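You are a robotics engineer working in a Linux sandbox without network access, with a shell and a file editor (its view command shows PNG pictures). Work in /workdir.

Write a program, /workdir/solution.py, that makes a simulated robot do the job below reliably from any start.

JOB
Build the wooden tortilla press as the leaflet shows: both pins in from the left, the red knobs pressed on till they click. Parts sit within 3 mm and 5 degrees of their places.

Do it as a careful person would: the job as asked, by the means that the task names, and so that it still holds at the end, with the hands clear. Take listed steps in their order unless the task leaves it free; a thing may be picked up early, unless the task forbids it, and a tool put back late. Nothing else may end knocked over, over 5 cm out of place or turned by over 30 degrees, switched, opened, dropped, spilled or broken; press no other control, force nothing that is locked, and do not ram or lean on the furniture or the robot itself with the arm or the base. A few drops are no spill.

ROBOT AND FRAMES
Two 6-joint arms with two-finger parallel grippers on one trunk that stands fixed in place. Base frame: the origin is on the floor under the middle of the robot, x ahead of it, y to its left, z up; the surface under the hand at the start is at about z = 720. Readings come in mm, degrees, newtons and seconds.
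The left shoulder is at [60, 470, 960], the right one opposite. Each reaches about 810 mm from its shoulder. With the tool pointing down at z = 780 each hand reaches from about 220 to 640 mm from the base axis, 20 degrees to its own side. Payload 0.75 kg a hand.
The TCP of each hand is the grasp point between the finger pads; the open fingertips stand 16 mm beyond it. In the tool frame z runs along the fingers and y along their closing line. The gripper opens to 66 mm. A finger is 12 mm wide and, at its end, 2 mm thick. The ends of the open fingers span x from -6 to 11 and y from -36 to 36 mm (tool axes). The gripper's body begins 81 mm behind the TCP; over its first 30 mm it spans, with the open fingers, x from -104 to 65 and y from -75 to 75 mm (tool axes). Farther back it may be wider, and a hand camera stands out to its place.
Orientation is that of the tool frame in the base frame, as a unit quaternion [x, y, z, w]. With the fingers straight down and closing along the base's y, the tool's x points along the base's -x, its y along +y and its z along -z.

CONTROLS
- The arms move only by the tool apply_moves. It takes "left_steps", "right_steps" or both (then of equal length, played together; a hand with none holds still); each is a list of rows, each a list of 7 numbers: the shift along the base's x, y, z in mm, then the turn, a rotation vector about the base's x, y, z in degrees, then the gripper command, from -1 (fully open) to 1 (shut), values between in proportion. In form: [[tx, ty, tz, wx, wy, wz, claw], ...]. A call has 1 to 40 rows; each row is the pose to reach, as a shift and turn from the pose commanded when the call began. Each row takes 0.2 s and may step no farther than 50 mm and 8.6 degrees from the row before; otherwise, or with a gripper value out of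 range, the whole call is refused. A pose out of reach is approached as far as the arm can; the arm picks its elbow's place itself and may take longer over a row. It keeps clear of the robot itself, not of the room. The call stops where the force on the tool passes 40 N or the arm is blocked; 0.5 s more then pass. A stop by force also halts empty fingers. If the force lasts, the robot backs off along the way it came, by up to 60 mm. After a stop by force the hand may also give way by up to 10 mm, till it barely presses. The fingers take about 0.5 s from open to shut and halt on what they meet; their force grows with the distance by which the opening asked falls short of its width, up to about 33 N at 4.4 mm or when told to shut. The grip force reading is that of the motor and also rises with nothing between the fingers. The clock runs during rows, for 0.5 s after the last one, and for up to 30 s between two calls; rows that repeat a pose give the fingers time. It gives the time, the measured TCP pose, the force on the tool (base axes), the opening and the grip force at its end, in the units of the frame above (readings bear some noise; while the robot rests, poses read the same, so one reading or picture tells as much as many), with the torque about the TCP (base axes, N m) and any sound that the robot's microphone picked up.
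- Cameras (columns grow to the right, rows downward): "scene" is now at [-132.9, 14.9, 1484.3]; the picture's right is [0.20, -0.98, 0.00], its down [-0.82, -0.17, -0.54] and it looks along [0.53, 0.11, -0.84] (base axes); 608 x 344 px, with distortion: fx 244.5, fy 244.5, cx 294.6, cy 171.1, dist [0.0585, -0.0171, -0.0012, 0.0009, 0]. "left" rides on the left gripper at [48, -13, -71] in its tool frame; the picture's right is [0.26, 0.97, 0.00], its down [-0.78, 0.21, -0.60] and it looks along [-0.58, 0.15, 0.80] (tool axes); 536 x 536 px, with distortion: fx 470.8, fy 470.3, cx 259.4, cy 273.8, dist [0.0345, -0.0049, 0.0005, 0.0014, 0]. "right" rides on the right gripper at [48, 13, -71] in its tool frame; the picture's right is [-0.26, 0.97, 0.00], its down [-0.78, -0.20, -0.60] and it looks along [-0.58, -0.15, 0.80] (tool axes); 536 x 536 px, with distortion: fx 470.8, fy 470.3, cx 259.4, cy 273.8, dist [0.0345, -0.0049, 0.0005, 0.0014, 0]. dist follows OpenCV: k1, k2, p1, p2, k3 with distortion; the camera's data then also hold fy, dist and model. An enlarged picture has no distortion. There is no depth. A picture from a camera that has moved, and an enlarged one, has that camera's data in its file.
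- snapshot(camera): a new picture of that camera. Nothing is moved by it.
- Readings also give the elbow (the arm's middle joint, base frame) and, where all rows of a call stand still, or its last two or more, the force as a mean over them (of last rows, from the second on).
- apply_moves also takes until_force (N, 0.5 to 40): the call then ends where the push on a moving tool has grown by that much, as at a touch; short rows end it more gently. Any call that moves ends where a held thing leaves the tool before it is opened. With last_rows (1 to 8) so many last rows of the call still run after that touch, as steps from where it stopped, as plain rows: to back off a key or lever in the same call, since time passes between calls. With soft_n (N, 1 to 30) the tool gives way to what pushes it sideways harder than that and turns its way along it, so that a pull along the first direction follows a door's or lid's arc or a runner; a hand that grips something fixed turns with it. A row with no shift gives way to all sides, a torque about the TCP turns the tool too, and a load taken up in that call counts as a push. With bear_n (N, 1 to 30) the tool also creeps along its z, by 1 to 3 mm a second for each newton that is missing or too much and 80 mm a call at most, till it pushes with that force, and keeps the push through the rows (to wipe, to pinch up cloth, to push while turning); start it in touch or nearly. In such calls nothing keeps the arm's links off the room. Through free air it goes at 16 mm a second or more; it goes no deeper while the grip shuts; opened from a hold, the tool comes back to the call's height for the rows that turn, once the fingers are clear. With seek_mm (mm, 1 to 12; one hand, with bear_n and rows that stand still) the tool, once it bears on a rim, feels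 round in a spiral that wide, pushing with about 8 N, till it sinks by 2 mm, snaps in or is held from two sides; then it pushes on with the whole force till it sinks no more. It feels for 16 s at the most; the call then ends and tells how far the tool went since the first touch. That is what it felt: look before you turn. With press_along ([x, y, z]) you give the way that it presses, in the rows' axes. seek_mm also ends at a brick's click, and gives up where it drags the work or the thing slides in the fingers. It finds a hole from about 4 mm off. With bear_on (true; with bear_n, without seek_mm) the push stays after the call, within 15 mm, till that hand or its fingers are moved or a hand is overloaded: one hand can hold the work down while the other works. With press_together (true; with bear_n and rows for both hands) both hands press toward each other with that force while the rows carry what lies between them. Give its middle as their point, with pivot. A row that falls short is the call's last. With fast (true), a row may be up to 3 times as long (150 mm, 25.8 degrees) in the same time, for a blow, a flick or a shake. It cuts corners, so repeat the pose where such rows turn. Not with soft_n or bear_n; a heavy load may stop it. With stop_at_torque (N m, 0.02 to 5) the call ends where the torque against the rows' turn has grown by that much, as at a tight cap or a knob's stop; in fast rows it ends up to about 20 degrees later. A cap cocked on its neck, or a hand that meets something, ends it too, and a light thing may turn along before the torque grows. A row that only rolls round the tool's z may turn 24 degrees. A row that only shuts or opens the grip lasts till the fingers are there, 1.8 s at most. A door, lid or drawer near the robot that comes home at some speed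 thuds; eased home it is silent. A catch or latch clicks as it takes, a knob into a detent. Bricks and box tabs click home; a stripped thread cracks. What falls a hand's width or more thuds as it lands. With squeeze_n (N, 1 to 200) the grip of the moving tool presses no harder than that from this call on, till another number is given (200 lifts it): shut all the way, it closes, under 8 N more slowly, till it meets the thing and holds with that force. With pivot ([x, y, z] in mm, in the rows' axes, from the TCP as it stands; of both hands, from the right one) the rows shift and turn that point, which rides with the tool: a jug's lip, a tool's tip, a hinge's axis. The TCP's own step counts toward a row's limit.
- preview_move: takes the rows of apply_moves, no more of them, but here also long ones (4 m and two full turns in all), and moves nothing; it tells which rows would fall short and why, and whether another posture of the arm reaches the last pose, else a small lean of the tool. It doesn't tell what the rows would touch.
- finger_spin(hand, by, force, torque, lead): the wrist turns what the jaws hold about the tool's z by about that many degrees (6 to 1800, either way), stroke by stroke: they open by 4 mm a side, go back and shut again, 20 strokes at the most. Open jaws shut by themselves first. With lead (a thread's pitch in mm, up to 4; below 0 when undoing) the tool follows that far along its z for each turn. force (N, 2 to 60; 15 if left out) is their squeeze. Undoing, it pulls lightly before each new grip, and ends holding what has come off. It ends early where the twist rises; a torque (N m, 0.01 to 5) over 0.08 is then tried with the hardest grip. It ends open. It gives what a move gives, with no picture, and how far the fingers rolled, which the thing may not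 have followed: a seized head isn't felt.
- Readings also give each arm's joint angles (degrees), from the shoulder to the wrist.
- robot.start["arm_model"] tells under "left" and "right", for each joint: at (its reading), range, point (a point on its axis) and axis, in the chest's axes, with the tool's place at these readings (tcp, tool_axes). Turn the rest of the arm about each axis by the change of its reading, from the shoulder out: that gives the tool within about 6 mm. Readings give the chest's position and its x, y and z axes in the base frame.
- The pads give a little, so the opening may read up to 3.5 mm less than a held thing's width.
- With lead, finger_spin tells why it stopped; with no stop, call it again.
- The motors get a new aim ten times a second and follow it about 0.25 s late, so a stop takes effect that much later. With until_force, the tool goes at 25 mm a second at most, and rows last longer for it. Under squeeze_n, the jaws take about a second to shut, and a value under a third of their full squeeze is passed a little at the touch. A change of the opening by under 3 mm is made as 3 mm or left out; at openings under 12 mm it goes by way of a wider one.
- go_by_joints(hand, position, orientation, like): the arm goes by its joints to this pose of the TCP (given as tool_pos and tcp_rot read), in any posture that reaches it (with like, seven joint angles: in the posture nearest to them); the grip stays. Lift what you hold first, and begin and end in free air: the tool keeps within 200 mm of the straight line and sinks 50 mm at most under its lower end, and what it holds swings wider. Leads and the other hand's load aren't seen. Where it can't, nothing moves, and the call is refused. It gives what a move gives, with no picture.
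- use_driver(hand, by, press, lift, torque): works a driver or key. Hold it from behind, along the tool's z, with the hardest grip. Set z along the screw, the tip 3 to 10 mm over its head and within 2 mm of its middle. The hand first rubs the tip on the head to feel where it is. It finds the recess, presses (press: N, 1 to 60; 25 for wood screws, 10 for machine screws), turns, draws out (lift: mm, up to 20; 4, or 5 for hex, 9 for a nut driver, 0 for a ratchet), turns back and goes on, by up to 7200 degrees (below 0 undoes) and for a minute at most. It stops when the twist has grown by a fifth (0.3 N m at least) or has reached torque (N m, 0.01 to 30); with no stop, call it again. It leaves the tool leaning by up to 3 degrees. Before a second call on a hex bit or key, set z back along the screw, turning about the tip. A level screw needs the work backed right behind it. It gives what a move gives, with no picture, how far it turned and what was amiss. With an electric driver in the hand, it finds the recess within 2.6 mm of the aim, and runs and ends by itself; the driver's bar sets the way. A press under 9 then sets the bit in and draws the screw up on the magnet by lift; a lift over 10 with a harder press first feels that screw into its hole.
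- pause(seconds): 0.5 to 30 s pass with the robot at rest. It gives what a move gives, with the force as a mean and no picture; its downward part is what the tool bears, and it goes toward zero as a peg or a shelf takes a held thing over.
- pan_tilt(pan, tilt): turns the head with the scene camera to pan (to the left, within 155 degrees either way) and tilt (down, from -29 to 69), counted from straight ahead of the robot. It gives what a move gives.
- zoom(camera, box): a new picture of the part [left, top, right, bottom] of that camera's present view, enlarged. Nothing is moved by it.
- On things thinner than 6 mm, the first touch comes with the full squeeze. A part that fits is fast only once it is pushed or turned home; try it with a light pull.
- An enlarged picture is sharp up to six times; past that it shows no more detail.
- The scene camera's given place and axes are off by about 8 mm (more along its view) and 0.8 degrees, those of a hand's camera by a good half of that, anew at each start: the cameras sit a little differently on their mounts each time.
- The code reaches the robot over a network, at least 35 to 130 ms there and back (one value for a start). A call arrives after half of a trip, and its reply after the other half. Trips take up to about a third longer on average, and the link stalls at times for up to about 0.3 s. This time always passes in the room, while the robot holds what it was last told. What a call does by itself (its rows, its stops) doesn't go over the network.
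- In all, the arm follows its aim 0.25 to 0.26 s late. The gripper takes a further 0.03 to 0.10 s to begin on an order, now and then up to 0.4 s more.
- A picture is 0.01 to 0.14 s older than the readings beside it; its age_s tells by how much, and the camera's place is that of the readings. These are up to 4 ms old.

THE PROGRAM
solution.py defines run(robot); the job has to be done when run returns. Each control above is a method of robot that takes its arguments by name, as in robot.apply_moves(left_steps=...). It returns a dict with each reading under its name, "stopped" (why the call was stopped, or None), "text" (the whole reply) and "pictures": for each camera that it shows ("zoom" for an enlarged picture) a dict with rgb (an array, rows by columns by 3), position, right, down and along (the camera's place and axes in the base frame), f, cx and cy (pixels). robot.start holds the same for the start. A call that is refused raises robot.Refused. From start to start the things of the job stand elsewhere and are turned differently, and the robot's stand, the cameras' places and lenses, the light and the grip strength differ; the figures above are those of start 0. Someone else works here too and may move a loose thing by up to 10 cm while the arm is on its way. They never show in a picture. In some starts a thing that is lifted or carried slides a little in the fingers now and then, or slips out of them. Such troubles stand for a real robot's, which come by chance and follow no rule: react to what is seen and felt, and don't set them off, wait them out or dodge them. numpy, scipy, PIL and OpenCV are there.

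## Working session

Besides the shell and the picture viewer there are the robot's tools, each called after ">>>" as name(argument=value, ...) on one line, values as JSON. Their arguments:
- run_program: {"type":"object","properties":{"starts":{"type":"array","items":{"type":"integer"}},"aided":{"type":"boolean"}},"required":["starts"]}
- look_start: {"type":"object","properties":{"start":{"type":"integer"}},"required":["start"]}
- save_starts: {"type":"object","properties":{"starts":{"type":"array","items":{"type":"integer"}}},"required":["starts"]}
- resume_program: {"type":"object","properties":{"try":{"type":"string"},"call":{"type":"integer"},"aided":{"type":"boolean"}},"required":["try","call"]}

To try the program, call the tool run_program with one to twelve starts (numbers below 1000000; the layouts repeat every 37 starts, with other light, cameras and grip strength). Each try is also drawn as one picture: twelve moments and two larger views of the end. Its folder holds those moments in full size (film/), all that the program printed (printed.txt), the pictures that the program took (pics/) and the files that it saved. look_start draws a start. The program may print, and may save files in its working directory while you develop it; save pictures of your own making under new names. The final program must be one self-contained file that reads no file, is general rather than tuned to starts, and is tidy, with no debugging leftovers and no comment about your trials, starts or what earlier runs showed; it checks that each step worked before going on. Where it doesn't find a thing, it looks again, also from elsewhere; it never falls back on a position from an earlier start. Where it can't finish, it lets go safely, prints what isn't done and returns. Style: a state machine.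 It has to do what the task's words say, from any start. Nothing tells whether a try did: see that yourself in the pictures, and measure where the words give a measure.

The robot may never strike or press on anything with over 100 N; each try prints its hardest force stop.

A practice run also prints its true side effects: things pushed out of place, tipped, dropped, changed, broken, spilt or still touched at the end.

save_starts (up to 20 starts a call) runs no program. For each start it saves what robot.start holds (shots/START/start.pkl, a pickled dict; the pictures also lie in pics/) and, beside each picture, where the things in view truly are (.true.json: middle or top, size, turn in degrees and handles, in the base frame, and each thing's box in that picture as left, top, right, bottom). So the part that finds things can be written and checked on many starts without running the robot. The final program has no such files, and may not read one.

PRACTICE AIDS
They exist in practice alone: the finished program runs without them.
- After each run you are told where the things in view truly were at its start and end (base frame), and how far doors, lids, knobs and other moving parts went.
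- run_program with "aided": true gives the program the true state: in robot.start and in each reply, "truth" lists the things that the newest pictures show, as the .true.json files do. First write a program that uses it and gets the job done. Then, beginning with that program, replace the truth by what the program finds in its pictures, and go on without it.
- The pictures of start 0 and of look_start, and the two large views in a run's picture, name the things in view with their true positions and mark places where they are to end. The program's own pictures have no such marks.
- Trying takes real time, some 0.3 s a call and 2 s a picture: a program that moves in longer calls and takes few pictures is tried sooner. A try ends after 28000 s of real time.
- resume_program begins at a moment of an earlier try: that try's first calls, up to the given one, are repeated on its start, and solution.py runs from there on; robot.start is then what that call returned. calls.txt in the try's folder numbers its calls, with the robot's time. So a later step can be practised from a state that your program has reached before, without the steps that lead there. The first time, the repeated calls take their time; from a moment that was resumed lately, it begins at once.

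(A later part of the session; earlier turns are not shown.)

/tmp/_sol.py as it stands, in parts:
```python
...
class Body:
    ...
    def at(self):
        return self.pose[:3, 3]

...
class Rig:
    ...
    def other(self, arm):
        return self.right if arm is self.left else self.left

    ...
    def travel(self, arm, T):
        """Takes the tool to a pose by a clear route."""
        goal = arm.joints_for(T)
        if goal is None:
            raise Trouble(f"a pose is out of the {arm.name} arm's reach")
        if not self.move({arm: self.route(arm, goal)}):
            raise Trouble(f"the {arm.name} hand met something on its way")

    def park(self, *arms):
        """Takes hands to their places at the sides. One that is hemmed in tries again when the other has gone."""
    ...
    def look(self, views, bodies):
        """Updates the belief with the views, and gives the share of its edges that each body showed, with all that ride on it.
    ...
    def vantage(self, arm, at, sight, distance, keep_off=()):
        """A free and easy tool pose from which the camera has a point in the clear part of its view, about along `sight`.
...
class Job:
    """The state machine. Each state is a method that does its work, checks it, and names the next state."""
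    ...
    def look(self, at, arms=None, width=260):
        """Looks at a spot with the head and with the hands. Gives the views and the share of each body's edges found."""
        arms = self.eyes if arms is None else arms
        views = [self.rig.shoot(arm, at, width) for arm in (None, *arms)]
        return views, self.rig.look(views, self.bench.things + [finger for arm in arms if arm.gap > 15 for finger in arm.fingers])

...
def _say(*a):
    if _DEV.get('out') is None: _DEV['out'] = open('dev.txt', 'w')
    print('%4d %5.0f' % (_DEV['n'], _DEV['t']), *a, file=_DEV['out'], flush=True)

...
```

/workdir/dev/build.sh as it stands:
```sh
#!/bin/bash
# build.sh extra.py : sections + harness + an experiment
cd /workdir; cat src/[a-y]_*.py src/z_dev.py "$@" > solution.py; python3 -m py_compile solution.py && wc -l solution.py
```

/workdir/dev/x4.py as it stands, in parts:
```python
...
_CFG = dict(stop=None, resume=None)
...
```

```bash
cd /workdir; cat src/z_dev.py dev/x4.py dev/sol.py dev/show.sh dev/t_bar.py dev/ed.py
```

```text
# ---- development harness (not part of the final program)
import json as _json, pickle as _pickle, sys as _sys, types as _types, time as _time, os as _os
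np.set_printoptions(precision=1, suppress=True, linewidth=170)
_DEV = dict(n=0, looks=0, log=None, t=0.0, job=None, truth=None, cpu=_time.process_time())

def _say(*a):
    if _DEV.get('out') is None: _DEV['out'] = open('dev.txt', 'w')
    print('%4d %5.0f' % (_DEV['n'], _DEV['t']), *a, file=_DEV['out'], flush=True)

def _register():
    m = _types.ModuleType('sol'); m.__dict__.update(globals()); _sys.modules['sol'] = m
    for k, v in list(globals().items()):
        if isinstance(v, type) and v.__module__ in (globals().get('__name__'), 'builtins') and k[0].isupper(): v.__module__ = 'sol'

Rig.__getstate__ = lambda s: {k: v for k, v in s.__dict__.items() if k != 'robot'}
View.__getstate__ = lambda s: {k: v for k, v in s.__dict__.items() if k not in ('maps', 'tone', 'rgb')} | {'png': cv2.imencode('.png', s.rgb)[1]}
def _setview(s, d):
    s.__dict__.update(d); s.rgb = cv2.imdecode(d['png'], 1); s.maps = {}
    s.tone = cv2.GaussianBlur(np.sqrt(s.rgb.astype(np.float32) / 255 + 0.02), (0, 0), 0.7)
View.__setstate__ = _setview
def _dump(name, what):
    _os.makedirs('st', exist_ok=True)
    with open('st/%s.pkl' % name, 'wb') as f: _pickle.dump(what, f)

_call = Rig.call
def _logged_call(s, name, **k):
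    before = {a.name: a.q.tolist() for a in s.arms}
    r = _call(s, name, **k)
    _DEV['n'] += 1; _DEV['t'] = r.get('t', _DEV['t'])
    if r.get('truth'): _DEV['truth'] = r['truth']
    if _DEV['log'] is None: _DEV['log'] = open('log.jsonl', 'w')
    d = {a: b for a, b in r.items() if a not in ('pictures', 'text', 'arm_model', 'truth')}
    d.update(n=_DEV['n'], name=name, args=k if name != 'apply_moves' else {a: (len(b) if a.endswith('steps') else b) for a, b in k.items()}, before=before,
             arms={a.name: dict(q=a.q, cmd=getattr(a, 'command', None), sense=a.sense, lead=a.lead, aim=a.aim, true=a.pose, held=a.held.kind if a.held else None) for a in s.arms})
    _DEV['log'].write(_json.dumps(d, default=lambda x: x.tolist()) + '\n'); _DEV['log'].flush()
    if r['stopped']: _say('STOP', r['stopped'][:150])
    for line in r['text'].split('\n'):
        if any(w in line.lower() for w in ('sound', 'heard', 'click', 'thud')): _say('SOUND', line[:150])
    return r
Rig.call = _logged_call

def _overlay(b, v, bodies):
    im = v.rgb.copy()
    for body, ch in b.visible(v, bodies).items():
        for u in b.samples(v, body, ch)[1]:
            cv2.circle(im, (int(round(u[0] * 16)), int(round(u[1] * 16))), 11, (0, 255, 255) if body.kind in ('finger', 'knob', 'bar', 'block', 'post') else (0, 0, 255), -1, cv2.LINE_AA, 4)
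    return im

def _montage(name, ims):
    _os.makedirs('ov', exist_ok=True)
    h = max(i.shape[0] for i in ims)
    cv2.imwrite('ov/%s.jpg' % name, np.hstack([np.pad(i, ((0, h - i.shape[0]), (0, 0), (0, 0))) for i in ims])[:, :, ::-1], [cv2.IMWRITE_JPEG_QUALITY, 92])

_look = Rig.look
def _logged_look(s, views, bodies, *a, **k):
    _DEV['looks'] += 1; tag = '%04d_%03d' % (_DEV['n'], _DEV['looks'])
    _dump('look' + tag, (_DEV['job'], views, bodies, a, k, _DEV['truth']))
    before = {arm: arm.pose for arm in s.arms}; t = _time.process_time()
    r = _look(s, views, bodies, *a, **k)
    _say('look', tag, ' '.join('%s %.2f' % (b.kind, x) for b, x in r.items()), '|', ' '.join('%s %.1f/%.1f' % (arm.name[0], *apart(T, arm.pose)) for arm, T in before.items()), 'cpu %.1f' % (_time.process_time() - t))
    _montage(tag, [_overlay(s.belief, v, [b for b in bodies if b.known]) for v in views])
    return r
Rig.look = _logged_look

# ---- dev wrapper
_CFG = dict(stop=None, resume=None)
def _rel(job, body):
    T = inv(job.base.pose) @ body.pose
    return '%s %s' % (T[:3, 3], turn_of(T))
def _wrap(cls, name, after=None):
    f = getattr(cls, name)
    def g(s, *a, **k):
        n0 = _DEV['n']
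        try: r = f(s, *a, **k)
        except Trouble as e:
            _say('  !', name, e); raise
        if after: after(s, r, n0, *a, **k)
        return r
    setattr(cls, name, g)
def _sd(job, body, other, point): return np.sqrt(np.diag(job.belief.doubt(body, other, point)))
def _after_watch(s, r, n0, moved):
    arm = s.arm; part = arm.held; nose = carry(part.pose, MATINGS[part.kind].nose)
    _say('  watch', r, 'nose', carry(inv(s.seat(s.step)), nose) - MATINGS[part.kind].nose, 'ang %.1f' % s.misfit(s.step, part)[2], 'sd', _sd(s, part, s.base, nose), 'F', arm.force, 'gap', arm.gap)
_wrap(Job, 'watch', _after_watch)
_wrap(Job, 'look_at_base', lambda s, r, n0, *a: _say('  base', s.base.local[:3, 3], turn_of(s.base.local), 'ends', s.bench.base_ends.round(1).tolist()))
_wrap(Job, 'plan', lambda s, r, n0, parts: _say('  plan', r[0].kind, r[0].middle, r[1].arm.name, 'cost %.1f+%.1f' % (r[1].cost, r[1].grasp.cost), 'z', r[1].tool[:3, 2].round(2).tolist(), 'open', r[1].opening, 'tip', carry(r[1].grasp.pose, FINGERTIP)))
_wrap(Job, 'release', lambda s, r, n0, st, part, parent: _say('  released', _rel(s, part)))
_wrap(Rig, 'settle', lambda s, r, n0, arm, T, nose=FINGERTIP, *a, **k: _say('  settle', arm.name[0], _DEV['n'] - n0, 'calls miss', carry(T, nose) - carry(arm.pose, nose), 'ang %.1f' % apart(T, arm.pose)[1], 'F', arm.force))
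_wrap(Rig, 'press', lambda s, r, n0, goals, *a, **k: _say('  press', _DEV['n'] - n0, 'calls', *('%s miss %s F %s' % (arm.name[0], carry(T, nose) - carry(arm.pose, nose), arm.force) for arm, (T, nose, _) in goals.items())))
_wrap(Rig, 'grip', lambda s, r, n0, arm, opening: _say('  grip', arm.name[0], opening, '->', arm.gap))
_wrap(Rig, 'travel', lambda s, r, n0, arm, T: _say('  travel', arm.name[0], carry(arm.pose, FINGERTIP), 'miss %.1f %.1f' % apart(T, arm.pose), 'q', arm.q.round(0)))
class _Stop(Exception): pass
_NAMES = dict(block='hinge block', post='lever post', lid='press lid', bar='pressure bar', lever='press lever', pin='steel pin', knob='red knob', base='press base')
def _truth(s, every):
    things = _DEV['truth']['things'] if isinstance(_DEV['truth'], dict) else _DEV['truth']
    out = []
    for part in [s.base, *list(s.placed.values())[0 if every else -2:]]:
        same = [np.array(t.get('centre', (0, 0, 0))) - part.middle for t in things if t['name'] == _NAMES[part.kind]]
        if same and min(map(length, same)) < 25: out.append('%s %s' % (part.kind, min(same, key=length)))
    _say('  truth-belief', *out)
def _state(name):
    f = getattr(Job, name)
    def g(s):
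        _say('=====', name, s.step.name, s.attempts.get((s.state, s.step)), 'cpu %.0f' % _time.process_time())
        if name in ('next_step', 'return_base', 'report'):
            for step, part in list(s.placed.items())[-1 if name == 'next_step' else 0:]:
                _say('  placed', step.name, _rel(s, part), 'misfit', np.array(s.misfit(step, part)))
        if name in ('next_step', 'return_base', 'report') and _DEV['truth']: _truth(s, name != 'next_step')
        _dump('state%04d_%s' % (_DEV['n'], name), s)
        if _CFG['stop'] and _CFG['stop'](s, name): raise _Stop
        try: return f(s)
        except Trouble as e:
            _say('  TROUBLE', e); raise
    setattr(Job, name, g)
for _n in 'survey draw_base next_step pick set_aside mate push_home let_go return_base report'.split(): _state(_n)
def run(robot):
    _register()
    if _CFG['resume']:
        job = _pickle.load(open(_CFG['resume'], 'rb')); job.rig.robot = robot
        new = {s.name: s for s in STEPS}; job.step = new[job.step.name]; job.attempts = {}
        job.placed = {new[s.name]: p for s, p in job.placed.items()}; job.clicked = {new[s.name] for s in job.clicked}
        _DEV['n'] = int(_os.path.basename(_CFG['resume'])[5:9])
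        if _CFG.get('fix'): _CFG['fix'](job)
    else: job = Job(robot)
    _DEV['job'] = job
    try: job.run()
    except _Stop: _say('stopped by request')
    except Exception:
        import traceback; _say(traceback.format_exc()); raise
"loads the sections of the solution as one module"
import glob,sys,json,cv2,pickle,os,time
_src=''.join(open(f).read() for f in sorted(glob.glob('/workdir/src/[a-y]_*.py')))
if '\nclass Job' not in _src: _src+='\nclass Job: pass\n'
_dev=open('/workdir/src/z_dev.py').read();_src+=_dev[:_dev.index('_call = Rig.call')]+_dev[_dev.index('def _overlay'):_dev.index('def _montage')]
open('/tmp/_sol.py','w').write(_src)
exec(compile(_src,'/tmp/_sol.py','exec'),globals())
np.set_printoptions(precision=2,suppress=True,linewidth=170)
overlay=_overlay
def load_pic(f):
    j=json.load(open(f[:-4]+'.json'));im=cv2.imread(f)[:,:,::-1].copy()
    if 'dist' in j: im=cv2.undistort(im,np.array([[j['f'],0,j['cx']],[0,j.get('fy',j['f']),j['cy']],[0,0,1]]),np.array(j['dist'],float),None,np.array([[j['f'],0,j['cx']],[0,j['f'],j['cy']],[0,0,1]]))
    j['rgb']=im;return j
def save(f,ims,cols=None):
    if not isinstance(ims,list): ims=[ims]
    cols=cols or len(ims);h=max(i.shape[0] for i in ims);w=max(i.shape[1] for i in ims)
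    M=np.zeros((h*((len(ims)+cols-1)//cols),w*cols,3),np.uint8)
    for k,i in enumerate(ims): M[k//cols*h:k//cols*h+i.shape[0],k%cols*w:k%cols*w+i.shape[1]]=i
    cv2.imwrite(f,M[:,:,::-1])
def dots(im,uv,c=(0,0,255)):
    for u in uv: cv2.circle(im,(int(round(u[0]*16)),int(round(u[1]*16))),12,c,-1,cv2.LINE_AA,4)
def rundir(n): return glob.glob('/workdir/runs/%03d_%s'%(int(str(n).split('_')[0]),'start'+str(n).split('_')[1] if '_' in str(n) else '*'))[0]
def state(n,tag): return pickle.load(open(sorted(glob.glob(rundir(n)+'/st/*%s.pkl'%tag))[0],'rb'))
def log(n): return [json.loads(l) for l in open(rundir(n)+'/log.jsonl')]
SHAPES['heap']=SHAPES['shirt']
#!/bin/bash
# show.sh RUN[_startN] from to : condensed log
r=$1; [[ $r == *_* ]] && d=$(printf %03d ${r%_*})_start${r#*_} || d=$(printf %03d $r)_*
awk -v a=${2:-0} -v b=${3:-99999} '$1>=a && $1<=b' /workdir/runs/$d/dev.txt | grep -v "${4:- look 0\| look 1\|   base \[}" | sed 's/  */ /g; s/\[ /[/g' | cut -c1-${5:-190}
from sol import *
job,views,bodies,a,k,truth=state('26_2','look0015_003')
rig,bench=job.rig,job.bench
rig.look(views,bodies)
centre=carry(bench.board.pose,(20,340,20))
for p in bench.parts: p.known=p.known or bench.find_in_stock(p,views)
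print([(p.kind,p.known) for p in bench.parts])
bar=[p for p in bench.parts if p.kind=='bar'][0]
T=pose((459+4.5,342-3.5,736),(0,0,36))
S=Search(bench.belief,views,(),3.9)
for v in views:
    px=v.project(carry(T,PATCHES['bar']['maroon']))
    print(v.colours(px,'maroon').mean(),v.colours(px,'brown').mean())
    hsv=cv2.cvtColor(v.rgb.astype(np.float32)/255,cv2.COLOR_RGB2HSV)
    print(np.percentile(hsv[px[:,1].astype(int),px[:,0].astype(int)],(10,50,90),axis=0))
G=bench.guesses('bar',S,centre,185)
print(len(G));[print(g[:3,3],turn_of(g),S.rate('bar',g,np.zeros((1,3)))) for g in G[:6]]
print(bench.find(bar,views,centre,185),bar.pose[:3,3],turn_of(bar.pose))
def sub(f,a,b):
    f='/workdir/src/'+f;s=open(f).read(); assert s.count(a)==1,(f,a,s.count(a)); open(f,'w').write(s.replace(a,b))
def cut(f,a,b,new):
    f='/workdir/src/'+f;s=open(f).read(); assert s.count(a)==1,(f,a,s.count(a)); i=s.index(a); j=s.index(b,i) if b else len(s); open(f,'w').write(s[:i]+new+s[j:])
```

```bash
cd /workdir; cat > dev/cfg.py <<'EOF'
_CFG['stop'] = lambda s, name: name == 'draw_base'
def _search(self, parts, centre, radius, sights):
    arm = self.rig.left if centre[1] > self.bench.board.at[1] else self.rig.right
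    self.rig.park(self.rig.other(arm))
    for forward_share, inward_share in sights:
        if (T := self.rig.vantage(arm, centre, (forward_share, -inward_share * arm.side, -1), 380)) is None:
            _say('no vantage', forward_share); continue
        self.rig.travel(arm, T)
        self.look(centre, [arm], 350)
    _say('known', [p.kind for p in self.bench.parts if p.known])
Job.search = _search
EOF
dev/build.sh dev/x4.py dev/cfg.py
```

```text
2465 solution.py
```

>>> run_program(starts=[0,2,3,4,5,6,7,8,9,10,11,12], aided=true)

```text
start 0: the program ran to its end; ended at 31 s after 21 calls; force stops 0; side effects: none; picture: runs/027_start0/film.png
truly, at the start (base frame, mm): hinge block middle [714.0, 270.0, 758.0], turned 37.0 degrees; hinge block middle [619.0, 305.0, 758.0], turned -90.0 degrees; lever post middle [503.0, 222.0, 776.0], turned -96.0 degrees; lever post middle [485.0, 305.0, 776.0], turned -90.0 degrees; press lid middle [585.0, -320.0, 753.0], turned -90.0 degrees; pressure bar middle [646.0, 423.0, 736.0], turned -21.0 degrees; press lever middle [586.0, -185.0, 741.0], turned -90.0 degrees; steel pin middle [625.0, 194.0, 745.0], turned -2.0 degrees; steel pin middle [545.0, 194.0, 745.0], turned -2.0 degrees; red knob middle [625.0, -126.0, 743.0], turned -94.0 degrees; red knob middle [545.0, -126.0, 743.0], turned -93.0 degrees; press base middle [585.0, 10.0, 743.0], turned -90.0 degrees; tortilla press board middle [585.0, 10.0, 733.0], turned -90.0 degrees
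truly, at the end (base frame, mm): hinge block middle [714.0, 270.0, 758.0], turned 37.0 degrees; hinge block middle [619.0, 305.0, 758.0], turned -90.0 degrees; lever post middle [503.0, 222.0, 776.0], turned -96.0 degrees; lever post middle [485.0, 305.0, 776.0], turned -90.0 degrees; press lid middle [585.0, -320.0, 753.0], turned -90.0 degrees; pressure bar middle [646.0, 423.0, 736.0], turned -21.0 degrees; press lever middle [586.0, -185.0, 741.0], turned -90.0 degrees; steel pin middle [625.0, 194.0, 745.0], turned -2.0 degrees; steel pin middle [545.0, 194.0, 745.0], turned -2.0 degrees; red knob middle [625.0, -126.0, 743.0], turned -94.0 degrees; red knob middle [545.0, -126.0, 743.0], turned -93.0 degrees; yellow t-shirt middle [585.0, -532.0, 758.0], its own corners (two of the hem, then the upper outer ends) [[587.0, -605.0, 721.0], [577.0, -544.0, 721.0], [671.0, -477.0, 721.0], [505.0, -586.0, 721.0]], the middle of its top edge [587.0, -452.0, 732.0], 18% lying open

start 2: the program ran to its end; ended at 29 s after 21 calls; force stops 0; side effects: none; picture: runs/027_start2/film.png
truly, at the start (base frame, mm): hinge block middle [649.0, 407.0, 749.0], turned -74.0 degrees; hinge block middle [569.0, 255.0, 758.0], turned -90.0 degrees; lever post middle [501.0, 255.0, 776.0], turned -90.0 degrees; lever post middle [435.0, 255.0, 776.0], turned -90.0 degrees; press lid middle [535.0, -370.0, 753.0], turned -90.0 degrees; pressure bar middle [459.0, 342.0, 736.0], turned 126.0 degrees; press lever middle [536.0, -235.0, 741.0], turned -90.0 degrees; steel pin middle [575.0, 144.0, 745.0], turned -2.0 degrees; steel pin middle [495.0, 144.0, 745.0], turned -2.0 degrees; red knob middle [575.0, -176.0, 743.0], turned -94.0 degrees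; red knob middle [495.0, -176.0, 743.0], turned -93.0 degrees; press base middle [535.0, -40.0, 743.0], turned -90.0 degrees; tortilla press board middle [535.0, -40.0, 733.0], turned -90.0 degrees
truly, at the end (base frame, mm): hinge block middle [649.0, 407.0, 749.0], turned -74.0 degrees; hinge block middle [569.0, 255.0, 758.0], turned -90.0 degrees; lever post middle [501.0, 255.0, 776.0], turned -90.0 degrees; lever post middle [435.0, 255.0, 776.0], turned -90.0 degrees; press lid middle [535.0, -370.0, 753.0], turned -90.0 degrees; pressure bar middle [459.0, 342.0, 736.0], turned 126.0 degrees; press lever middle [536.0, -235.0, 741.0], turned -90.0 degrees; steel pin middle [575.0, 144.0, 745.0], turned -2.0 degrees; steel pin middle [495.0, 144.0, 745.0], turned -2.0 degrees; red knob middle [575.0, -176.0, 743.0], turned -94.0 degrees; red knob middle [495.0, -176.0, 743.0], turned -93.0 degrees; yellow t-shirt middle [535.0, -582.0, 758.0], its own corners (two of the hem, then the upper outer ends) [[537.0, -655.0, 721.0], [527.0, -594.0, 721.0], [621.0, -527.0, 721.0], [455.0, -636.0, 721.0]], the middle of its top edge [537.0, -502.0, 732.0], 18% lying open

start 3: the program ran to its end; ended at 32 s after 21 calls; force stops 0; side effects: none; picture: runs/027_start3/film.png
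truly, at the start (base frame, mm): hinge block middle [668.0, 347.0, 758.0], turned -157.0 degrees; hinge block middle [569.0, 305.0, 758.0], turned -90.0 degrees; lever post middle [501.0, 305.0, 776.0], turned -90.0 degrees; lever post middle [435.0, 305.0, 776.0], turned -90.0 degrees; press lid middle [535.0, -320.0, 753.0], turned -90.0 degrees; pressure bar middle [532.0, 444.0, 735.0], turned -42.0 degrees; press lever middle [536.0, -185.0, 741.0], turned -90.0 degrees; steel pin middle [575.0, 194.0, 745.0], turned -2.0 degrees; steel pin middle [495.0, 194.0, 745.0], turned -2.0 degrees; red knob middle [575.0, -126.0, 743.0], turned -91.0 degrees; red knob middle [495.0, -125.0, 743.0], turned -90.0 degrees; press base middle [535.0, 10.0, 743.0], turned -90.0 degrees
truly, at the end (base frame, mm): hinge block middle [668.0, 347.0, 758.0], turned -157.0 degrees; hinge block middle [569.0, 305.0, 758.0], turned -90.0 degrees; lever post middle [501.0, 305.0, 776.0], turned -90.0 degrees; lever post middle [435.0, 305.0, 776.0], turned -90.0 degrees; press lid middle [535.0, -320.0, 753.0], turned -90.0 degrees; pressure bar middle [532.0, 444.0, 735.0], turned -42.0 degrees; press lever middle [536.0, -185.0, 741.0], turned -90.0 degrees; steel pin middle [575.0, 194.0, 745.0], turned -2.0 degrees; steel pin middle [495.0, 194.0, 745.0], turned -2.0 degrees; red knob middle [575.0, -126.0, 743.0], turned -91.0 degrees; red knob middle [495.0, -125.0, 743.0], turned -90.0 degrees; yellow t-shirt middle [535.0, -532.0, 758.0], its own corners (two of the hem, then the upper outer ends) [[537.0, -605.0, 721.0], [527.0, -544.0, 721.0], [621.0, -477.0, 721.0], [455.0, -586.0, 721.0]], the middle of its top edge [537.0, -452.0, 732.0], 18% lying open

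start 4: the program ran to its end; ended at 31 s after 21 calls; force stops 0; side effects: none; picture: runs/027_start4/film.png
truly, at the start (base frame, mm): hinge block middle [599.0, 404.0, 758.0], turned 162.0 degrees; hinge block middle [487.0, 223.0, 758.0], turned 122.0 degrees; lever post middle [551.0, 305.0, 776.0], turned -90.0 degrees; lever post middle [485.0, 305.0, 776.0], turned -90.0 degrees; press lid middle [586.0, -320.0, 753.0], turned -90.0 degrees; pressure bar middle [679.0, 388.0, 736.0], turned 142.0 degrees; press lever middle [586.0, -185.0, 741.0], turned -90.0 degrees; steel pin middle [625.0, 194.0, 745.0], turned -2.0 degrees; steel pin middle [545.0, 194.0, 745.0], turned -2.0 degrees; red knob middle [625.0, -125.0, 743.0], turned -94.0 degrees; red knob middle [545.0, -125.0, 743.0], turned -93.0 degrees; press base middle [585.0, 10.0, 743.0], turned -90.0 degrees; tortilla press board middle [585.0, 10.0, 733.0], turned -90.0 degrees
truly, at the end (base frame, mm): hinge block middle [599.0, 404.0, 758.0], turned 162.0 degrees; hinge block middle [487.0, 223.0, 758.0], turned 122.0 degrees; lever post middle [551.0, 305.0, 776.0], turned -90.0 degrees; lever post middle [485.0, 305.0, 776.0], turned -90.0 degrees; press lid middle [586.0, -320.0, 753.0], turned -90.0 degrees; pressure bar middle [679.0, 388.0, 736.0], turned 142.0 degrees; press lever middle [586.0, -185.0, 741.0], turned -90.0 degrees; steel pin middle [625.0, 194.0, 745.0], turned -2.0 degrees; steel pin middle [545.0, 194.0, 745.0], turned -2.0 degrees; red knob middle [625.0, -125.0, 743.0], turned -94.0 degrees; red knob middle [545.0, -125.0, 743.0], turned -93.0 degrees; yellow t-shirt middle [585.0, -532.0, 758.0], its own corners (two of the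 hem, then the upper outer ends) [[587.0, -605.0, 721.0], [577.0, -544.0, 721.0], [671.0, -477.0, 721.0], [505.0, -586.0, 721.0]], the middle of its top edge [587.0, -452.0, 732.0], 18% lying open

start 5: the program ran to its end; ended at 31 s after 21 calls; force stops 0; side effects: none; picture: runs/027_start5/film.png
truly, at the start (base frame, mm): hinge block middle [724.0, 368.0, 731.0], turned 38.0 degrees; hinge block middle [569.0, 255.0, 758.0], turned -90.0 degrees; lever post middle [501.0, 255.0, 776.0], turned -90.0 degrees; lever post middle [435.0, 255.0, 776.0], turned -90.0 degrees; press lid middle [535.0, -370.0, 753.0], turned -90.0 degrees; pressure bar middle [506.0, 409.0, 732.0], turned -82.0 degrees; press lever middle [536.0, -235.0, 741.0], turned -90.0 degrees; steel pin middle [575.0, 144.0, 745.0], turned -1.0 degrees; steel pin middle [495.0, 144.0, 745.0], turned -1.0 degrees; red knob middle [575.0, -176.0, 743.0], turned -90.0 degrees; red knob middle [495.0, -175.0, 743.0], turned -90.0 degrees; press base middle [535.0, -40.0, 743.0], turned -90.0 degrees; tortilla press board middle [535.0, -40.0, 733.0], turned -90.0 degrees
truly, at the end (base frame, mm): hinge block middle [724.0, 368.0, 731.0], turned 38.0 degrees; hinge block middle [569.0, 255.0, 758.0], turned -90.0 degrees; lever post middle [501.0, 255.0, 776.0], turned -90.0 degrees; lever post middle [435.0, 255.0, 776.0], turned -90.0 degrees; press lid middle [535.0, -370.0, 753.0], turned -90.0 degrees; pressure bar middle [506.0, 409.0, 732.0], turned -82.0 degrees; press lever middle [536.0, -235.0, 741.0], turned -90.0 degrees; steel pin middle [575.0, 144.0, 745.0], turned -1.0 degrees; steel pin middle [495.0, 144.0, 745.0], turned -1.0 degrees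; red knob middle [575.0, -176.0, 743.0], turned -90.0 degrees; red knob middle [495.0, -175.0, 743.0], turned -90.0 degrees; yellow t-shirt middle [535.0, -582.0, 758.0], its own corners (two of the hem, then the upper outer ends) [[537.0, -655.0, 721.0], [527.0, -594.0, 721.0], [621.0, -527.0, 721.0], [455.0, -636.0, 721.0]], the middle of its top edge [537.0, -502.0, 732.0], 18% lying open

start 6: the program ran to its end; ended at 33 s after 21 calls; force stops 0; side effects: none; picture: runs/027_start6/film.png
truly, at the start (base frame, mm): hinge block middle [497.0, 414.0, 758.0], turned 156.0 degrees; hinge block middle [569.0, 305.0, 758.0], turned -90.0 degrees; lever post middle [501.0, 305.0, 776.0], turned -90.0 degrees; lever post middle [435.0, 246.0, 776.0], turned 0.0 degrees; press lid middle [535.0, -320.0, 753.0], turned -90.0 degrees; pressure bar middle [589.0, 418.0, 736.0], turned -130.0 degrees; press lever middle [536.0, -185.0, 741.0], turned -90.0 degrees; steel pin middle [575.0, 194.0, 745.0], turned -2.0 degrees; steel pin middle [495.0, 194.0, 745.0], turned -2.0 degrees; red knob middle [575.0, -126.0, 743.0], turned -94.0 degrees; red knob middle [495.0, -126.0, 743.0], turned -93.0 degrees; press base middle [535.0, 10.0, 743.0], turned -90.0 degrees; tortilla press board middle [535.0, 10.0, 733.0], turned -90.0 degrees
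truly, at the end (base frame, mm): hinge block middle [497.0, 414.0, 758.0], turned 156.0 degrees; hinge block middle [569.0, 305.0, 758.0], turned -90.0 degrees; lever post middle [501.0, 305.0, 776.0], turned -90.0 degrees; lever post middle [435.0, 246.0, 776.0], turned 0.0 degrees; press lid middle [535.0, -320.0, 753.0], turned -90.0 degrees; pressure bar middle [589.0, 418.0, 736.0], turned -130.0 degrees; press lever middle [536.0, -185.0, 741.0], turned -90.0 degrees; steel pin middle [575.0, 194.0, 745.0], turned -2.0 degrees; steel pin middle [495.0, 194.0, 745.0], turned -2.0 degrees; red knob middle [575.0, -126.0, 743.0], turned -94.0 degrees; red knob middle [495.0, -126.0, 743.0], turned -93.0 degrees; yellow t-shirt middle [535.0, -532.0, 758.0], its own corners (two of the hem, then the upper outer ends) [[537.0, -605.0, 721.0], [527.0, -544.0, 721.0], [621.0, -477.0, 721.0], [455.0, -586.0, 721.0]], the middle of its top edge [537.0, -452.0, 732.0], 18% lying open

start 7: the program ran to its end; ended at 30 s after 21 calls; force stops 0; side effects: none; picture: runs/027_start7/film.png
truly, at the start (base frame, mm): hinge block middle [660.0, 365.0, 758.0], turned -16.0 degrees; hinge block middle [569.0, 255.0, 758.0], turned -90.0 degrees; lever post middle [501.0, 255.0, 776.0], turned -90.0 degrees; lever post middle [435.0, 255.0, 776.0], turned -90.0 degrees; press lid middle [535.0, -370.0, 753.0], turned -90.0 degrees; pressure bar middle [488.0, 385.0, 736.0], turned 64.0 degrees; press lever middle [536.0, -235.0, 741.0], turned -90.0 degrees; steel pin middle [575.0, 144.0, 745.0], turned -2.0 degrees; steel pin middle [495.0, 144.0, 745.0], turned -2.0 degrees; red knob middle [575.0, -176.0, 743.0], turned -94.0 degrees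; red knob middle [495.0, -176.0, 743.0], turned -93.0 degrees; press base middle [535.0, -40.0, 743.0], turned -90.0 degrees; tortilla press board middle [535.0, -40.0, 733.0], turned -90.0 degrees
truly, at the end (base frame, mm): hinge block middle [660.0, 365.0, 758.0], turned -16.0 degrees; hinge block middle [569.0, 255.0, 758.0], turned -90.0 degrees; lever post middle [501.0, 255.0, 776.0], turned -90.0 degrees; lever post middle [435.0, 255.0, 776.0], turned -90.0 degrees; press lid middle [535.0, -370.0, 753.0], turned -90.0 degrees; pressure bar middle [488.0, 385.0, 736.0], turned 64.0 degrees; press lever middle [536.0, -235.0, 741.0], turned -90.0 degrees; steel pin middle [575.0, 144.0, 745.0], turned -2.0 degrees; steel pin middle [495.0, 144.0, 745.0], turned -2.0 degrees; red knob middle [575.0, -176.0, 743.0], turned -94.0 degrees; red knob middle [495.0, -176.0, 743.0], turned -93.0 degrees; yellow t-shirt middle [535.0, -582.0, 758.0], its own corners (two of the hem, then the upper outer ends) [[537.0, -655.0, 721.0], [527.0, -594.0, 721.0], [621.0, -527.0, 721.0], [455.0, -636.0, 721.0]], the middle of its top edge [537.0, -502.0, 732.0], 18% lying open

start 8: the program ran to its end; ended at 33 s after 21 calls; force stops 0; side effects: none; picture: runs/027_start8/film.png
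truly, at the start (base frame, mm): hinge block middle [731.0, 300.0, 749.0], turned 24.0 degrees; hinge block middle [619.0, 305.0, 758.0], turned -90.0 degrees; lever post middle [551.0, 305.0, 776.0], turned -90.0 degrees; lever post middle [485.0, 223.0, 776.0], turned 137.0 degrees; press lid middle [585.0, -320.0, 753.0], turned -90.0 degrees; pressure bar middle [698.0, 377.0, 736.0], turned 57.0 degrees; press lever middle [586.0, -185.0, 741.0], turned -90.0 degrees; steel pin middle [625.0, 194.0, 745.0], turned 1.0 degrees; steel pin middle [545.0, 194.0, 745.0], turned 1.0 degrees; red knob middle [625.0, -126.0, 743.0], turned -91.0 degrees; red knob middle [545.0, -126.0, 743.0], turned -90.0 degrees; press base middle [585.0, 10.0, 743.0], turned -90.0 degrees; tortilla press board middle [585.0, 10.0, 733.0], turned -90.0 degrees
truly, at the end (base frame, mm): hinge block middle [731.0, 300.0, 749.0], turned 24.0 degrees; hinge block middle [619.0, 305.0, 758.0], turned -90.0 degrees; lever post middle [551.0, 305.0, 776.0], turned -90.0 degrees; lever post middle [485.0, 223.0, 776.0], turned 137.0 degrees; press lid middle [585.0, -320.0, 753.0], turned -90.0 degrees; pressure bar middle [698.0, 377.0, 736.0], turned 57.0 degrees; press lever middle [586.0, -185.0, 741.0], turned -90.0 degrees; steel pin middle [625.0, 194.0, 745.0], turned 1.0 degrees; steel pin middle [545.0, 194.0, 745.0], turned 1.0 degrees; red knob middle [625.0, -126.0, 743.0], turned -91.0 degrees; red knob middle [545.0, -126.0, 743.0], turned -90.0 degrees; yellow t-shirt middle [585.0, -532.0, 758.0], its own corners (two of the hem, then the upper outer ends) [[587.0, -605.0, 721.0], [577.0, -544.0, 721.0], [671.0, -477.0, 721.0], [505.0, -586.0, 721.0]], the middle of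 its top edge [587.0, -452.0, 732.0], 18% lying open
the right camera does not show its fingers well

start 9: the program ran to its end; ended at 33 s after 21 calls; force stops 0; side effects: none; picture: runs/027_start9/film.png
truly, at the start (base frame, mm): hinge block middle [599.0, 434.0, 758.0], turned -93.0 degrees; hinge block middle [584.0, 223.0, 758.0], turned -7.0 degrees; lever post middle [551.0, 305.0, 776.0], turned -90.0 degrees; lever post middle [485.0, 305.0, 776.0], turned -90.0 degrees; press lid middle [586.0, -320.0, 753.0], turned -90.0 degrees; pressure bar middle [667.0, 415.0, 736.0], turned 163.0 degrees; press lever middle [586.0, -185.0, 741.0], turned -90.0 degrees; steel pin middle [625.0, 194.0, 745.0], turned -2.0 degrees; steel pin middle [545.0, 194.0, 745.0], turned -2.0 degrees; red knob middle [625.0, -125.0, 743.0], turned -94.0 degrees; red knob middle [545.0, -125.0, 743.0], turned -93.0 degrees; press base middle [585.0, 10.0, 743.0], turned -90.0 degrees; tortilla press board middle [585.0, 10.0, 733.0], turned -90.0 degrees
truly, at the end (base frame, mm): hinge block middle [599.0, 434.0, 758.0], turned -93.0 degrees; hinge block middle [584.0, 223.0, 758.0], turned -7.0 degrees; lever post middle [551.0, 305.0, 776.0], turned -90.0 degrees; lever post middle [485.0, 305.0, 776.0], turned -90.0 degrees; press lid middle [586.0, -320.0, 753.0], turned -90.0 degrees; pressure bar middle [667.0, 415.0, 736.0], turned 163.0 degrees; press lever middle [586.0, -185.0, 741.0], turned -90.0 degrees; steel pin middle [625.0, 194.0, 745.0], turned -2.0 degrees; steel pin middle [545.0, 194.0, 745.0], turned -2.0 degrees; red knob middle [625.0, -125.0, 743.0], turned -94.0 degrees; red knob middle [545.0, -125.0, 743.0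], turned -93.0 degrees; yellow t-shirt middle [585.0, -532.0, 758.0], its own corners (two of the hem, then the upper outer ends) [[587.0, -605.0, 721.0], [577.0, -544.0, 721.0], [671.0, -477.0, 721.0], [505.0, -586.0, 721.0]], the middle of its top edge [587.0, -452.0, 732.0], 18% lying open

start 10: the program ran to its end; ended at 34 s after 21 calls; force stops 0; side effects: none; picture: runs/027_start10/film.png
truly, at the start (base frame, mm): hinge block middle [713.0, 319.0, 758.0], turned 78.0 degrees; hinge block middle [619.0, 255.0, 758.0], turned -90.0 degrees; lever post middle [551.0, 255.0, 776.0], turned -90.0 degrees; lever post middle [485.0, 255.0, 776.0], turned -90.0 degrees; press lid middle [585.0, -370.0, 753.0], turned -90.0 degrees; pressure bar middle [647.0, 382.0, 736.0], turned 14.0 degrees; press lever middle [586.0, -235.0, 741.0], turned -90.0 degrees; steel pin middle [625.0, 144.0, 745.0], turned -2.0 degrees; steel pin middle [545.0, 144.0, 745.0], turned -2.0 degrees; red knob middle [625.0, -176.0, 743.0], turned -94.0 degrees; red knob middle [545.0, -176.0, 743.0], turned -93.0 degrees; press base middle [585.0, -40.0, 743.0], turned -90.0 degrees; tortilla press board middle [585.0, -40.0, 733.0], turned -90.0 degrees
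truly, at the end (base frame, mm): hinge block middle [713.0, 319.0, 758.0], turned 78.0 degrees; hinge block middle [619.0, 255.0, 758.0], turned -90.0 degrees; lever post middle [551.0, 255.0, 776.0], turned -90.0 degrees; lever post middle [485.0, 255.0, 776.0], turned -90.0 degrees; press lid middle [585.0, -370.0, 753.0], turned -90.0 degrees; pressure bar middle [647.0, 382.0, 736.0], turned 14.0 degrees; press lever middle [586.0, -235.0, 741.0], turned -90.0 degrees; steel pin middle [625.0, 144.0, 745.0], turned -2.0 degrees; steel pin middle [545.0, 144.0, 745.0], turned -2.0 degrees; red knob middle [625.0, -176.0, 743.0], turned -94.0 degrees; red knob middle [545.0, -176.0, 743.0], turned -93.0 degrees; yellow t-shirt middle [585.0, -582.0, 758.0], its own corners (two of the hem, then the upper outer ends) [[587.0, -655.0, 721.0], [577.0, -594.0, 721.0], [671.0, -527.0, 721.0], [505.0, -636.0, 721.0]], the middle of its top edge [587.0, -502.0, 732.0], 18% lying open
the right camera does not show its fingers well

start 11: the program ran to its end; ended at 32 s after 21 calls; force stops 0; side effects: none; picture: runs/027_start11/film.png
truly, at the start (base frame, mm): hinge block middle [718.0, 349.0, 758.0], turned -137.0 degrees; hinge block middle [619.0, 305.0, 758.0], turned -90.0 degrees; lever post middle [490.0, 223.0, 776.0], turned 5.0 degrees; lever post middle [485.0, 305.0, 776.0], turned -90.0 degrees; press lid middle [585.0, -320.0, 753.0], turned -90.0 degrees; pressure bar middle [540.0, 455.0, 734.0], turned 43.0 degrees; press lever middle [586.0, -185.0, 741.0], turned -90.0 degrees; steel pin middle [625.0, 194.0, 745.0], turned -1.0 degrees; steel pin middle [545.0, 194.0, 745.0], turned -1.0 degrees; red knob middle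 [625.0, -126.0, 743.0], turned -91.0 degrees; red knob middle [545.0, -126.0, 743.0], turned -90.0 degrees; press base middle [585.0, 10.0, 743.0], turned -90.0 degrees; tortilla press board middle [585.0, 10.0, 733.0], turned -90.0 degrees
truly, at the end (base frame, mm): hinge block middle [718.0, 349.0, 758.0], turned -137.0 degrees; hinge block middle [619.0, 305.0, 758.0], turned -90.0 degrees; lever post middle [490.0, 223.0, 776.0], turned 5.0 degrees; lever post middle [485.0, 305.0, 776.0], turned -90.0 degrees; press lid middle [585.0, -320.0, 753.0], turned -90.0 degrees; pressure bar middle [540.0, 455.0, 734.0], turned 43.0 degrees; press lever middle [586.0, -185.0, 741.0], turned -90.0 degrees; steel pin middle [625.0, 194.0, 745.0], turned -1.0 degrees; steel pin middle [545.0, 194.0, 745.0], turned -1.0 degrees; red knob middle [625.0, -126.0, 743.0], turned -91.0 degrees; red knob middle [545.0, -126.0, 743.0], turned -90.0 degrees; yellow t-shirt middle [585.0, -532.0, 758.0], its own corners (two of the hem, then the upper outer ends) [[587.0, -605.0, 721.0], [577.0, -544.0, 721.0], [671.0, -477.0, 721.0], [505.0, -586.0, 721.0]], the middle of its top edge [587.0, -452.0, 732.0], 18% lying open

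start 12: the program ran to its end; ended at 30 s after 21 calls; force stops 0; side effects: none; picture: runs/027_start12/film.png
truly, at the start (base frame, mm): hinge block middle [589.0, 453.0, 731.0], turned -103.0 degrees; hinge block middle [569.0, 255.0, 758.0], turned -90.0 degrees; lever post middle [501.0, 255.0, 776.0], turned -90.0 degrees; lever post middle [435.0, 255.0, 776.0], turned -90.0 degrees; press lid middle [535.0, -370.0, 753.0], turned -90.0 degrees; pressure bar middle [462.0, 342.0, 736.0], turned 63.0 degrees; press lever middle [536.0, -235.0, 741.0], turned -90.0 degrees; steel pin middle [575.0, 144.0, 745.0], turned -2.0 degrees; steel pin middle [495.0, 144.0, 745.0], turned -2.0 degrees; red knob middle [575.0, -176.0, 743.0], turned -91.0 degrees; red knob middle [495.0, -176.0, 743.0], turned -90.0 degrees; press base middle [535.0, -40.0, 743.0], turned -90.0 degrees; tortilla press board middle [535.0, -40.0, 733.0], turned -90.0 degrees
truly, at the end (base frame, mm): hinge block middle [589.0, 453.0, 731.0], turned -103.0 degrees; hinge block middle [569.0, 255.0, 758.0], turned -90.0 degrees; lever post middle [501.0, 255.0, 776.0], turned -90.0 degrees; lever post middle [435.0, 255.0, 776.0], turned -90.0 degrees; press lid middle [535.0, -370.0, 753.0], turned -90.0 degrees; pressure bar middle [462.0, 342.0, 736.0], turned 63.0 degrees; press lever middle [536.0, -235.0, 741.0], turned -90.0 degrees; steel pin middle [575.0, 144.0, 745.0], turned -2.0 degrees; steel pin middle [495.0, 144.0, 745.0], turned -2.0 degrees; red knob middle [575.0, -176.0, 743.0], turned -91.0 degrees; red knob middle [495.0, -176.0, 743.0], turned -90.0 degrees; yellow t-shirt middle [535.0, -582.0, 758.0], its own corners (two of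 the hem, then the upper outer ends) [[537.0, -655.0, 721.0], [527.0, -594.0, 721.0], [621.0, -527.0, 721.0], [455.0, -636.0, 721.0]], the middle of its top edge [537.0, -502.0, 732.0], 18% lying open
```

```bash
cd /workdir; for s in 0 2 3 4 5 6 7 8 9 10 11 12; do echo "== $s"; dev/show.sh 27_$s 0 99 'travel\|=====\|stopped' 170 | cut -c7-; done; ls runs/027_start8/ov
```

```text
== 0
ook 0006_001 board 0.96 base 1.00 | l 0.0/0.0 r 0.0/0.0 cpu 0.4
 look 0011_002 board 0.97 base 0.99 finger 0.98 finger 1.00 finger 0.98 finger 0.90 | l 4.8/1.3 r 5.9/1.8 cpu 1.8
 look 0015_003 board 0.91 base 1.00 finger 1.00 finger 0.99 | l 3.7/0.2 r 2.2/0.2 cpu 0.3
 look 0018_004 board 0.91 base 1.00 finger 1.00 finger 0.92 | l 0.9/0.2 r 0.3/0.0 cpu 0.3
 look 0021_005 board 0.93 base 0.99 finger 1.00 finger 1.00 | l 0.7/0.5 r 0.5/0.1 cpu 0.4
 known ['lid', 'lever', 'knob', 'knob']
== 2
ook 0006_001 board 0.96 base 1.00 | l 0.0/0.0 r 0.0/0.0 cpu 0.4
 look 0011_002 board 0.95 base 0.98 finger 0.77 finger 0.97 finger 0.98 finger 0.92 | l 4.4/2.7 r 2.7/0.8 cpu 1.8
 look 0015_003 board 0.88 base 0.99 finger 0.98 finger 0.95 | l 2.1/0.3 r 1.2/0.1 cpu 0.3
 look 0018_004 board 0.90 base 1.00 finger 0.96 finger 0.93 | l 0.4/0.2 r 0.3/0.0 cpu 0.3
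 look 0021_005 board 0.90 base 0.97 lid 0.82 lever 0.72 knob 0.66 finger 0.95 finger 0.94 | l 0.7/0.3 r 0.2/0.0 cpu 0.5
 known ['lid', 'lever', 'knob', 'knob']
== 3
ook 0006_001 board 0.97 base 1.00 | l 0.0/0.0 r 0.0/0.0 cpu 0.4
 look 0011_002 board 0.97 base 1.00 finger 0.98 finger 0.98 finger 0.98 finger 1.00 | l 4.1/1.4 r 8.3/4.1 cpu 1.9
 look 0015_003 board 0.90 base 1.00 finger 0.97 finger 0.97 | l 1.4/0.1 r 1.0/0.1 cpu 0.3
 look 0018_004 board 0.89 base 1.00 finger 0.97 finger 0.99 | l 0.5/0.0 r 0.1/0.0 cpu 0.3
 look 0021_005 board 0.94 base 0.99 knob 0.90 finger 0.97 finger 0.97 | l 1.6/0.3 r 0.8/0.1 cpu 0.4
 known ['lid', 'lever', 'knob', 'knob']
== 4
ook 0006_001 board 0.96 base 1.00 | l 0.0/0.0 r 0.0/0.0 cpu 0.4
 look 0011_002 board 0.97 base 0.99 finger 0.91 finger 0.98 finger 0.97 finger 0.87 | l 5.1/1.9 r 8.4/3.8 cpu 1.7
 look 0015_003 board 0.92 base 0.99 finger 1.00 finger 0.96 | l 1.7/0.2 r 1.1/0.2 cpu 0.3
 look 0018_004 board 0.91 base 1.00 finger 1.00 finger 0.97 | l 0.9/0.1 r 0.4/0.0 cpu 0.3
 look 0021_005 board 0.95 base 1.00 finger 0.98 finger 0.97 | l 0.5/0.2 r 0.4/0.0 cpu 0.4
 known ['lid', 'lever', 'knob', 'knob']
== 5
ook 0006_001 board 0.95 base 1.00 | l 0.0/0.0 r 0.0/0.0 cpu 0.4
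 look 0011_002 board 0.96 base 0.98 finger 0.87 finger 1.00 finger 0.95 finger 0.98 | l 4.5/2.5 r 6.9/3.8 cpu 1.6
 look 0015_003 board 0.90 base 0.99 finger 0.97 finger 0.97 | l 4.3/0.3 r 2.1/0.2 cpu 0.3
 look 0018_004 board 0.89 base 1.00 finger 0.97 finger 0.94 | l 0.3/0.2 r 0.6/0.0 cpu 0.4
 look 0021_005 board 0.93 base 0.99 lid 0.99 lever 0.83 knob 0.91 finger 0.97 finger 0.96 | l 0.8/0.1 r 0.6/0.0 cpu 0.4
 known ['lid', 'lever', 'knob', 'knob']
== 6
ook 0006_001 board 0.96 base 1.00 | l 0.0/0.0 r 0.0/0.0 cpu 0.4
 look 0011_002 board 0.98 base 1.00 finger 0.92 finger 1.00 finger 1.00 finger 0.98 | l 7.3/1.8 r 9.0/4.3 cpu 2.0
 look 0015_003 board 0.89 base 0.99 finger 1.00 finger 1.00 | l 3.7/0.5 r 2.1/0.3 cpu 0.4
 look 0018_004 board 0.89 base 0.99 finger 0.98 finger 0.97 | l 0.9/0.2 r 0.5/0.0 cpu 0.3
 look 0021_005 board 0.92 base 1.00 finger 0.98 finger 0.97 | l 1.6/0.4 r 0.8/0.1 cpu 0.4
 known ['lid', 'lever', 'knob', 'knob']
== 7
ook 0006_001 board 0.93 base 1.00 | l 0.0/0.0 r 0.0/0.0 cpu 0.4
 look 0011_002 board 0.97 base 0.99 finger 0.93 finger 0.87 finger 0.97 finger 0.91 | l 8.3/4.0 r 5.3/4.4 cpu 1.6
 look 0015_003 board 0.86 base 1.00 finger 0.97 finger 0.95 | l 0.8/0.3 r 0.5/0.1 cpu 0.3
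 look 0018_004 board 0.86 base 1.00 finger 0.97 finger 0.81 | l 0.5/0.2 r 0.3/0.0 cpu 0.3
 look 0021_005 board 0.90 base 1.00 lid 0.98 lever 0.71 knob 0.95 finger 0.96 finger 0.97 | l 0.6/0.2 r 0.3/0.0 cpu 0.4
 known ['lid', 'lever', 'knob', 'knob']
== 8
ook 0006_001 board 0.96 base 1.00 | l 0.0/0.0 r 0.0/0.0 cpu 0.5
 look 0011_002 board 0.96 base 0.99 finger 0.97 finger 0.95 finger 0.20 finger 0.22 | l 5.6/4.0 r 0.5/1.7 cpu 2.8
 look 0015_003 board 0.91 base 0.99 finger 1.00 finger 0.94 | l 4.2/0.3 r 2.4/0.1 cpu 0.3
 look 0018_004 board 0.91 base 0.99 finger 1.00 finger 0.97 | l 1.3/0.1 r 0.6/0.0 cpu 0.3
 look 0021_005 board 0.91 base 0.98 finger 0.97 finger 0.98 | l 2.1/0.5 r 1.0/0.1 cpu 0.3
 known ['lid', 'lever', 'knob', 'knob']
== 9
ook 0006_001 board 0.95 base 1.00 | l 0.0/0.0 r 0.0/0.0 cpu 0.4
 look 0011_002 board 0.96 base 0.99 finger 0.92 finger 0.91 finger 0.64 finger 0.98 | l 4.9/4.0 r 5.8/2.4 cpu 1.6
 look 0015_003 board 0.89 base 0.99 finger 1.00 finger 0.90 | l 3.4/0.3 r 1.9/0.3 cpu 0.4
 look 0018_004 board 0.88 base 0.99 finger 0.98 finger 0.88 | l 0.9/0.3 r 1.2/0.1 cpu 0.4
 look 0021_005 board 0.94 base 0.99 finger 0.98 finger 0.98 | l 0.8/0.5 r 0.7/0.1 cpu 0.4
 known ['lid', 'lever', 'knob', 'knob']
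== 10
ook 0006_001 board 0.92 base 1.00 | l 0.0/0.0 r 0.0/0.0 cpu 0.4
 look 0011_002 board 0.83 base 0.83 finger 0.98 finger 0.72 finger 0.22 finger 0.21 | l 11.3/7.5 r 8.2/2.2 cpu 4.1
 look 0015_003 board 0.83 base 0.96 finger 1.00 finger 1.00 | l 5.3/0.8 r 2.7/0.4 cpu 0.4
 look 0018_004 board 0.86 base 1.00 finger 0.97 finger 1.00 | l 4.7/0.7 r 3.7/0.2 cpu 0.3
 look 0021_005 board 0.93 base 1.00 finger 0.97 finger 1.00 | l 7.4/0.7 r 2.1/0.5 cpu 0.3
 known ['lid', 'lever', 'knob', 'knob']
== 11
ook 0006_001 board 0.96 base 1.00 | l 0.0/0.0 r 0.0/0.0 cpu 0.4
 look 0011_002 board 0.97 base 0.99 finger 0.92 finger 0.96 finger 0.98 finger 0.95 | l 5.8/2.2 r 4.1/3.1 cpu 1.6
 look 0015_003 board 0.89 base 1.00 finger 0.98 finger 1.00 | l 1.9/0.5 r 1.1/0.2 cpu 0.3
 look 0018_004 board 0.91 base 1.00 finger 1.00 finger 0.94 | l 0.2/0.2 r 0.5/0.0 cpu 0.3
 look 0021_005 board 0.91 base 0.99 finger 0.98 finger 0.97 | l 1.0/0.4 r 0.7/0.1 cpu 0.3
 known ['lid', 'lever', 'knob', 'knob']
== 12
ook 0006_001 board 0.96 base 1.00 | l 0.0/0.0 r 0.0/0.0 cpu 0.4
 look 0011_002 board 0.96 base 0.99 finger 0.95 finger 0.98 finger 0.98 finger 0.90 | l 12.1/4.5 r 4.5/3.0 cpu 1.6
 look 0015_003 board 0.90 base 1.00 finger 1.00 finger 0.97 | l 3.7/0.2 r 1.6/0.3 cpu 0.3
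 look 0018_004 board 0.91 base 1.00 finger 0.97 finger 0.97 | l 0.8/0.3 r 1.1/0.0 cpu 0.3
 look 0021_005 board 0.94 base 0.99 lid 0.97 lever 0.79 knob 0.96 finger 0.97 finger 0.97 | l 1.0/0.2 r 0.6/0.1 cpu 0.4
 known ['lid', 'lever', 'knob', 'knob']
0006_001.jpg
0011_002.jpg
0015_003.jpg
0018_004.jpg
0021_005.jpg
```

```bash
cd /workdir; python3 - <<'EOF'
import cv2,numpy as np
a=cv2.imread('runs/027_start8/ov/0011_002.jpg');b=cv2.imread('runs/027_start10/ov/0011_002.jpg')
cv2.imwrite('/tmp/a.jpg',np.vstack([a,b]));print(a.shape)
EOF
```

```text
(536, 1680, 3)
```

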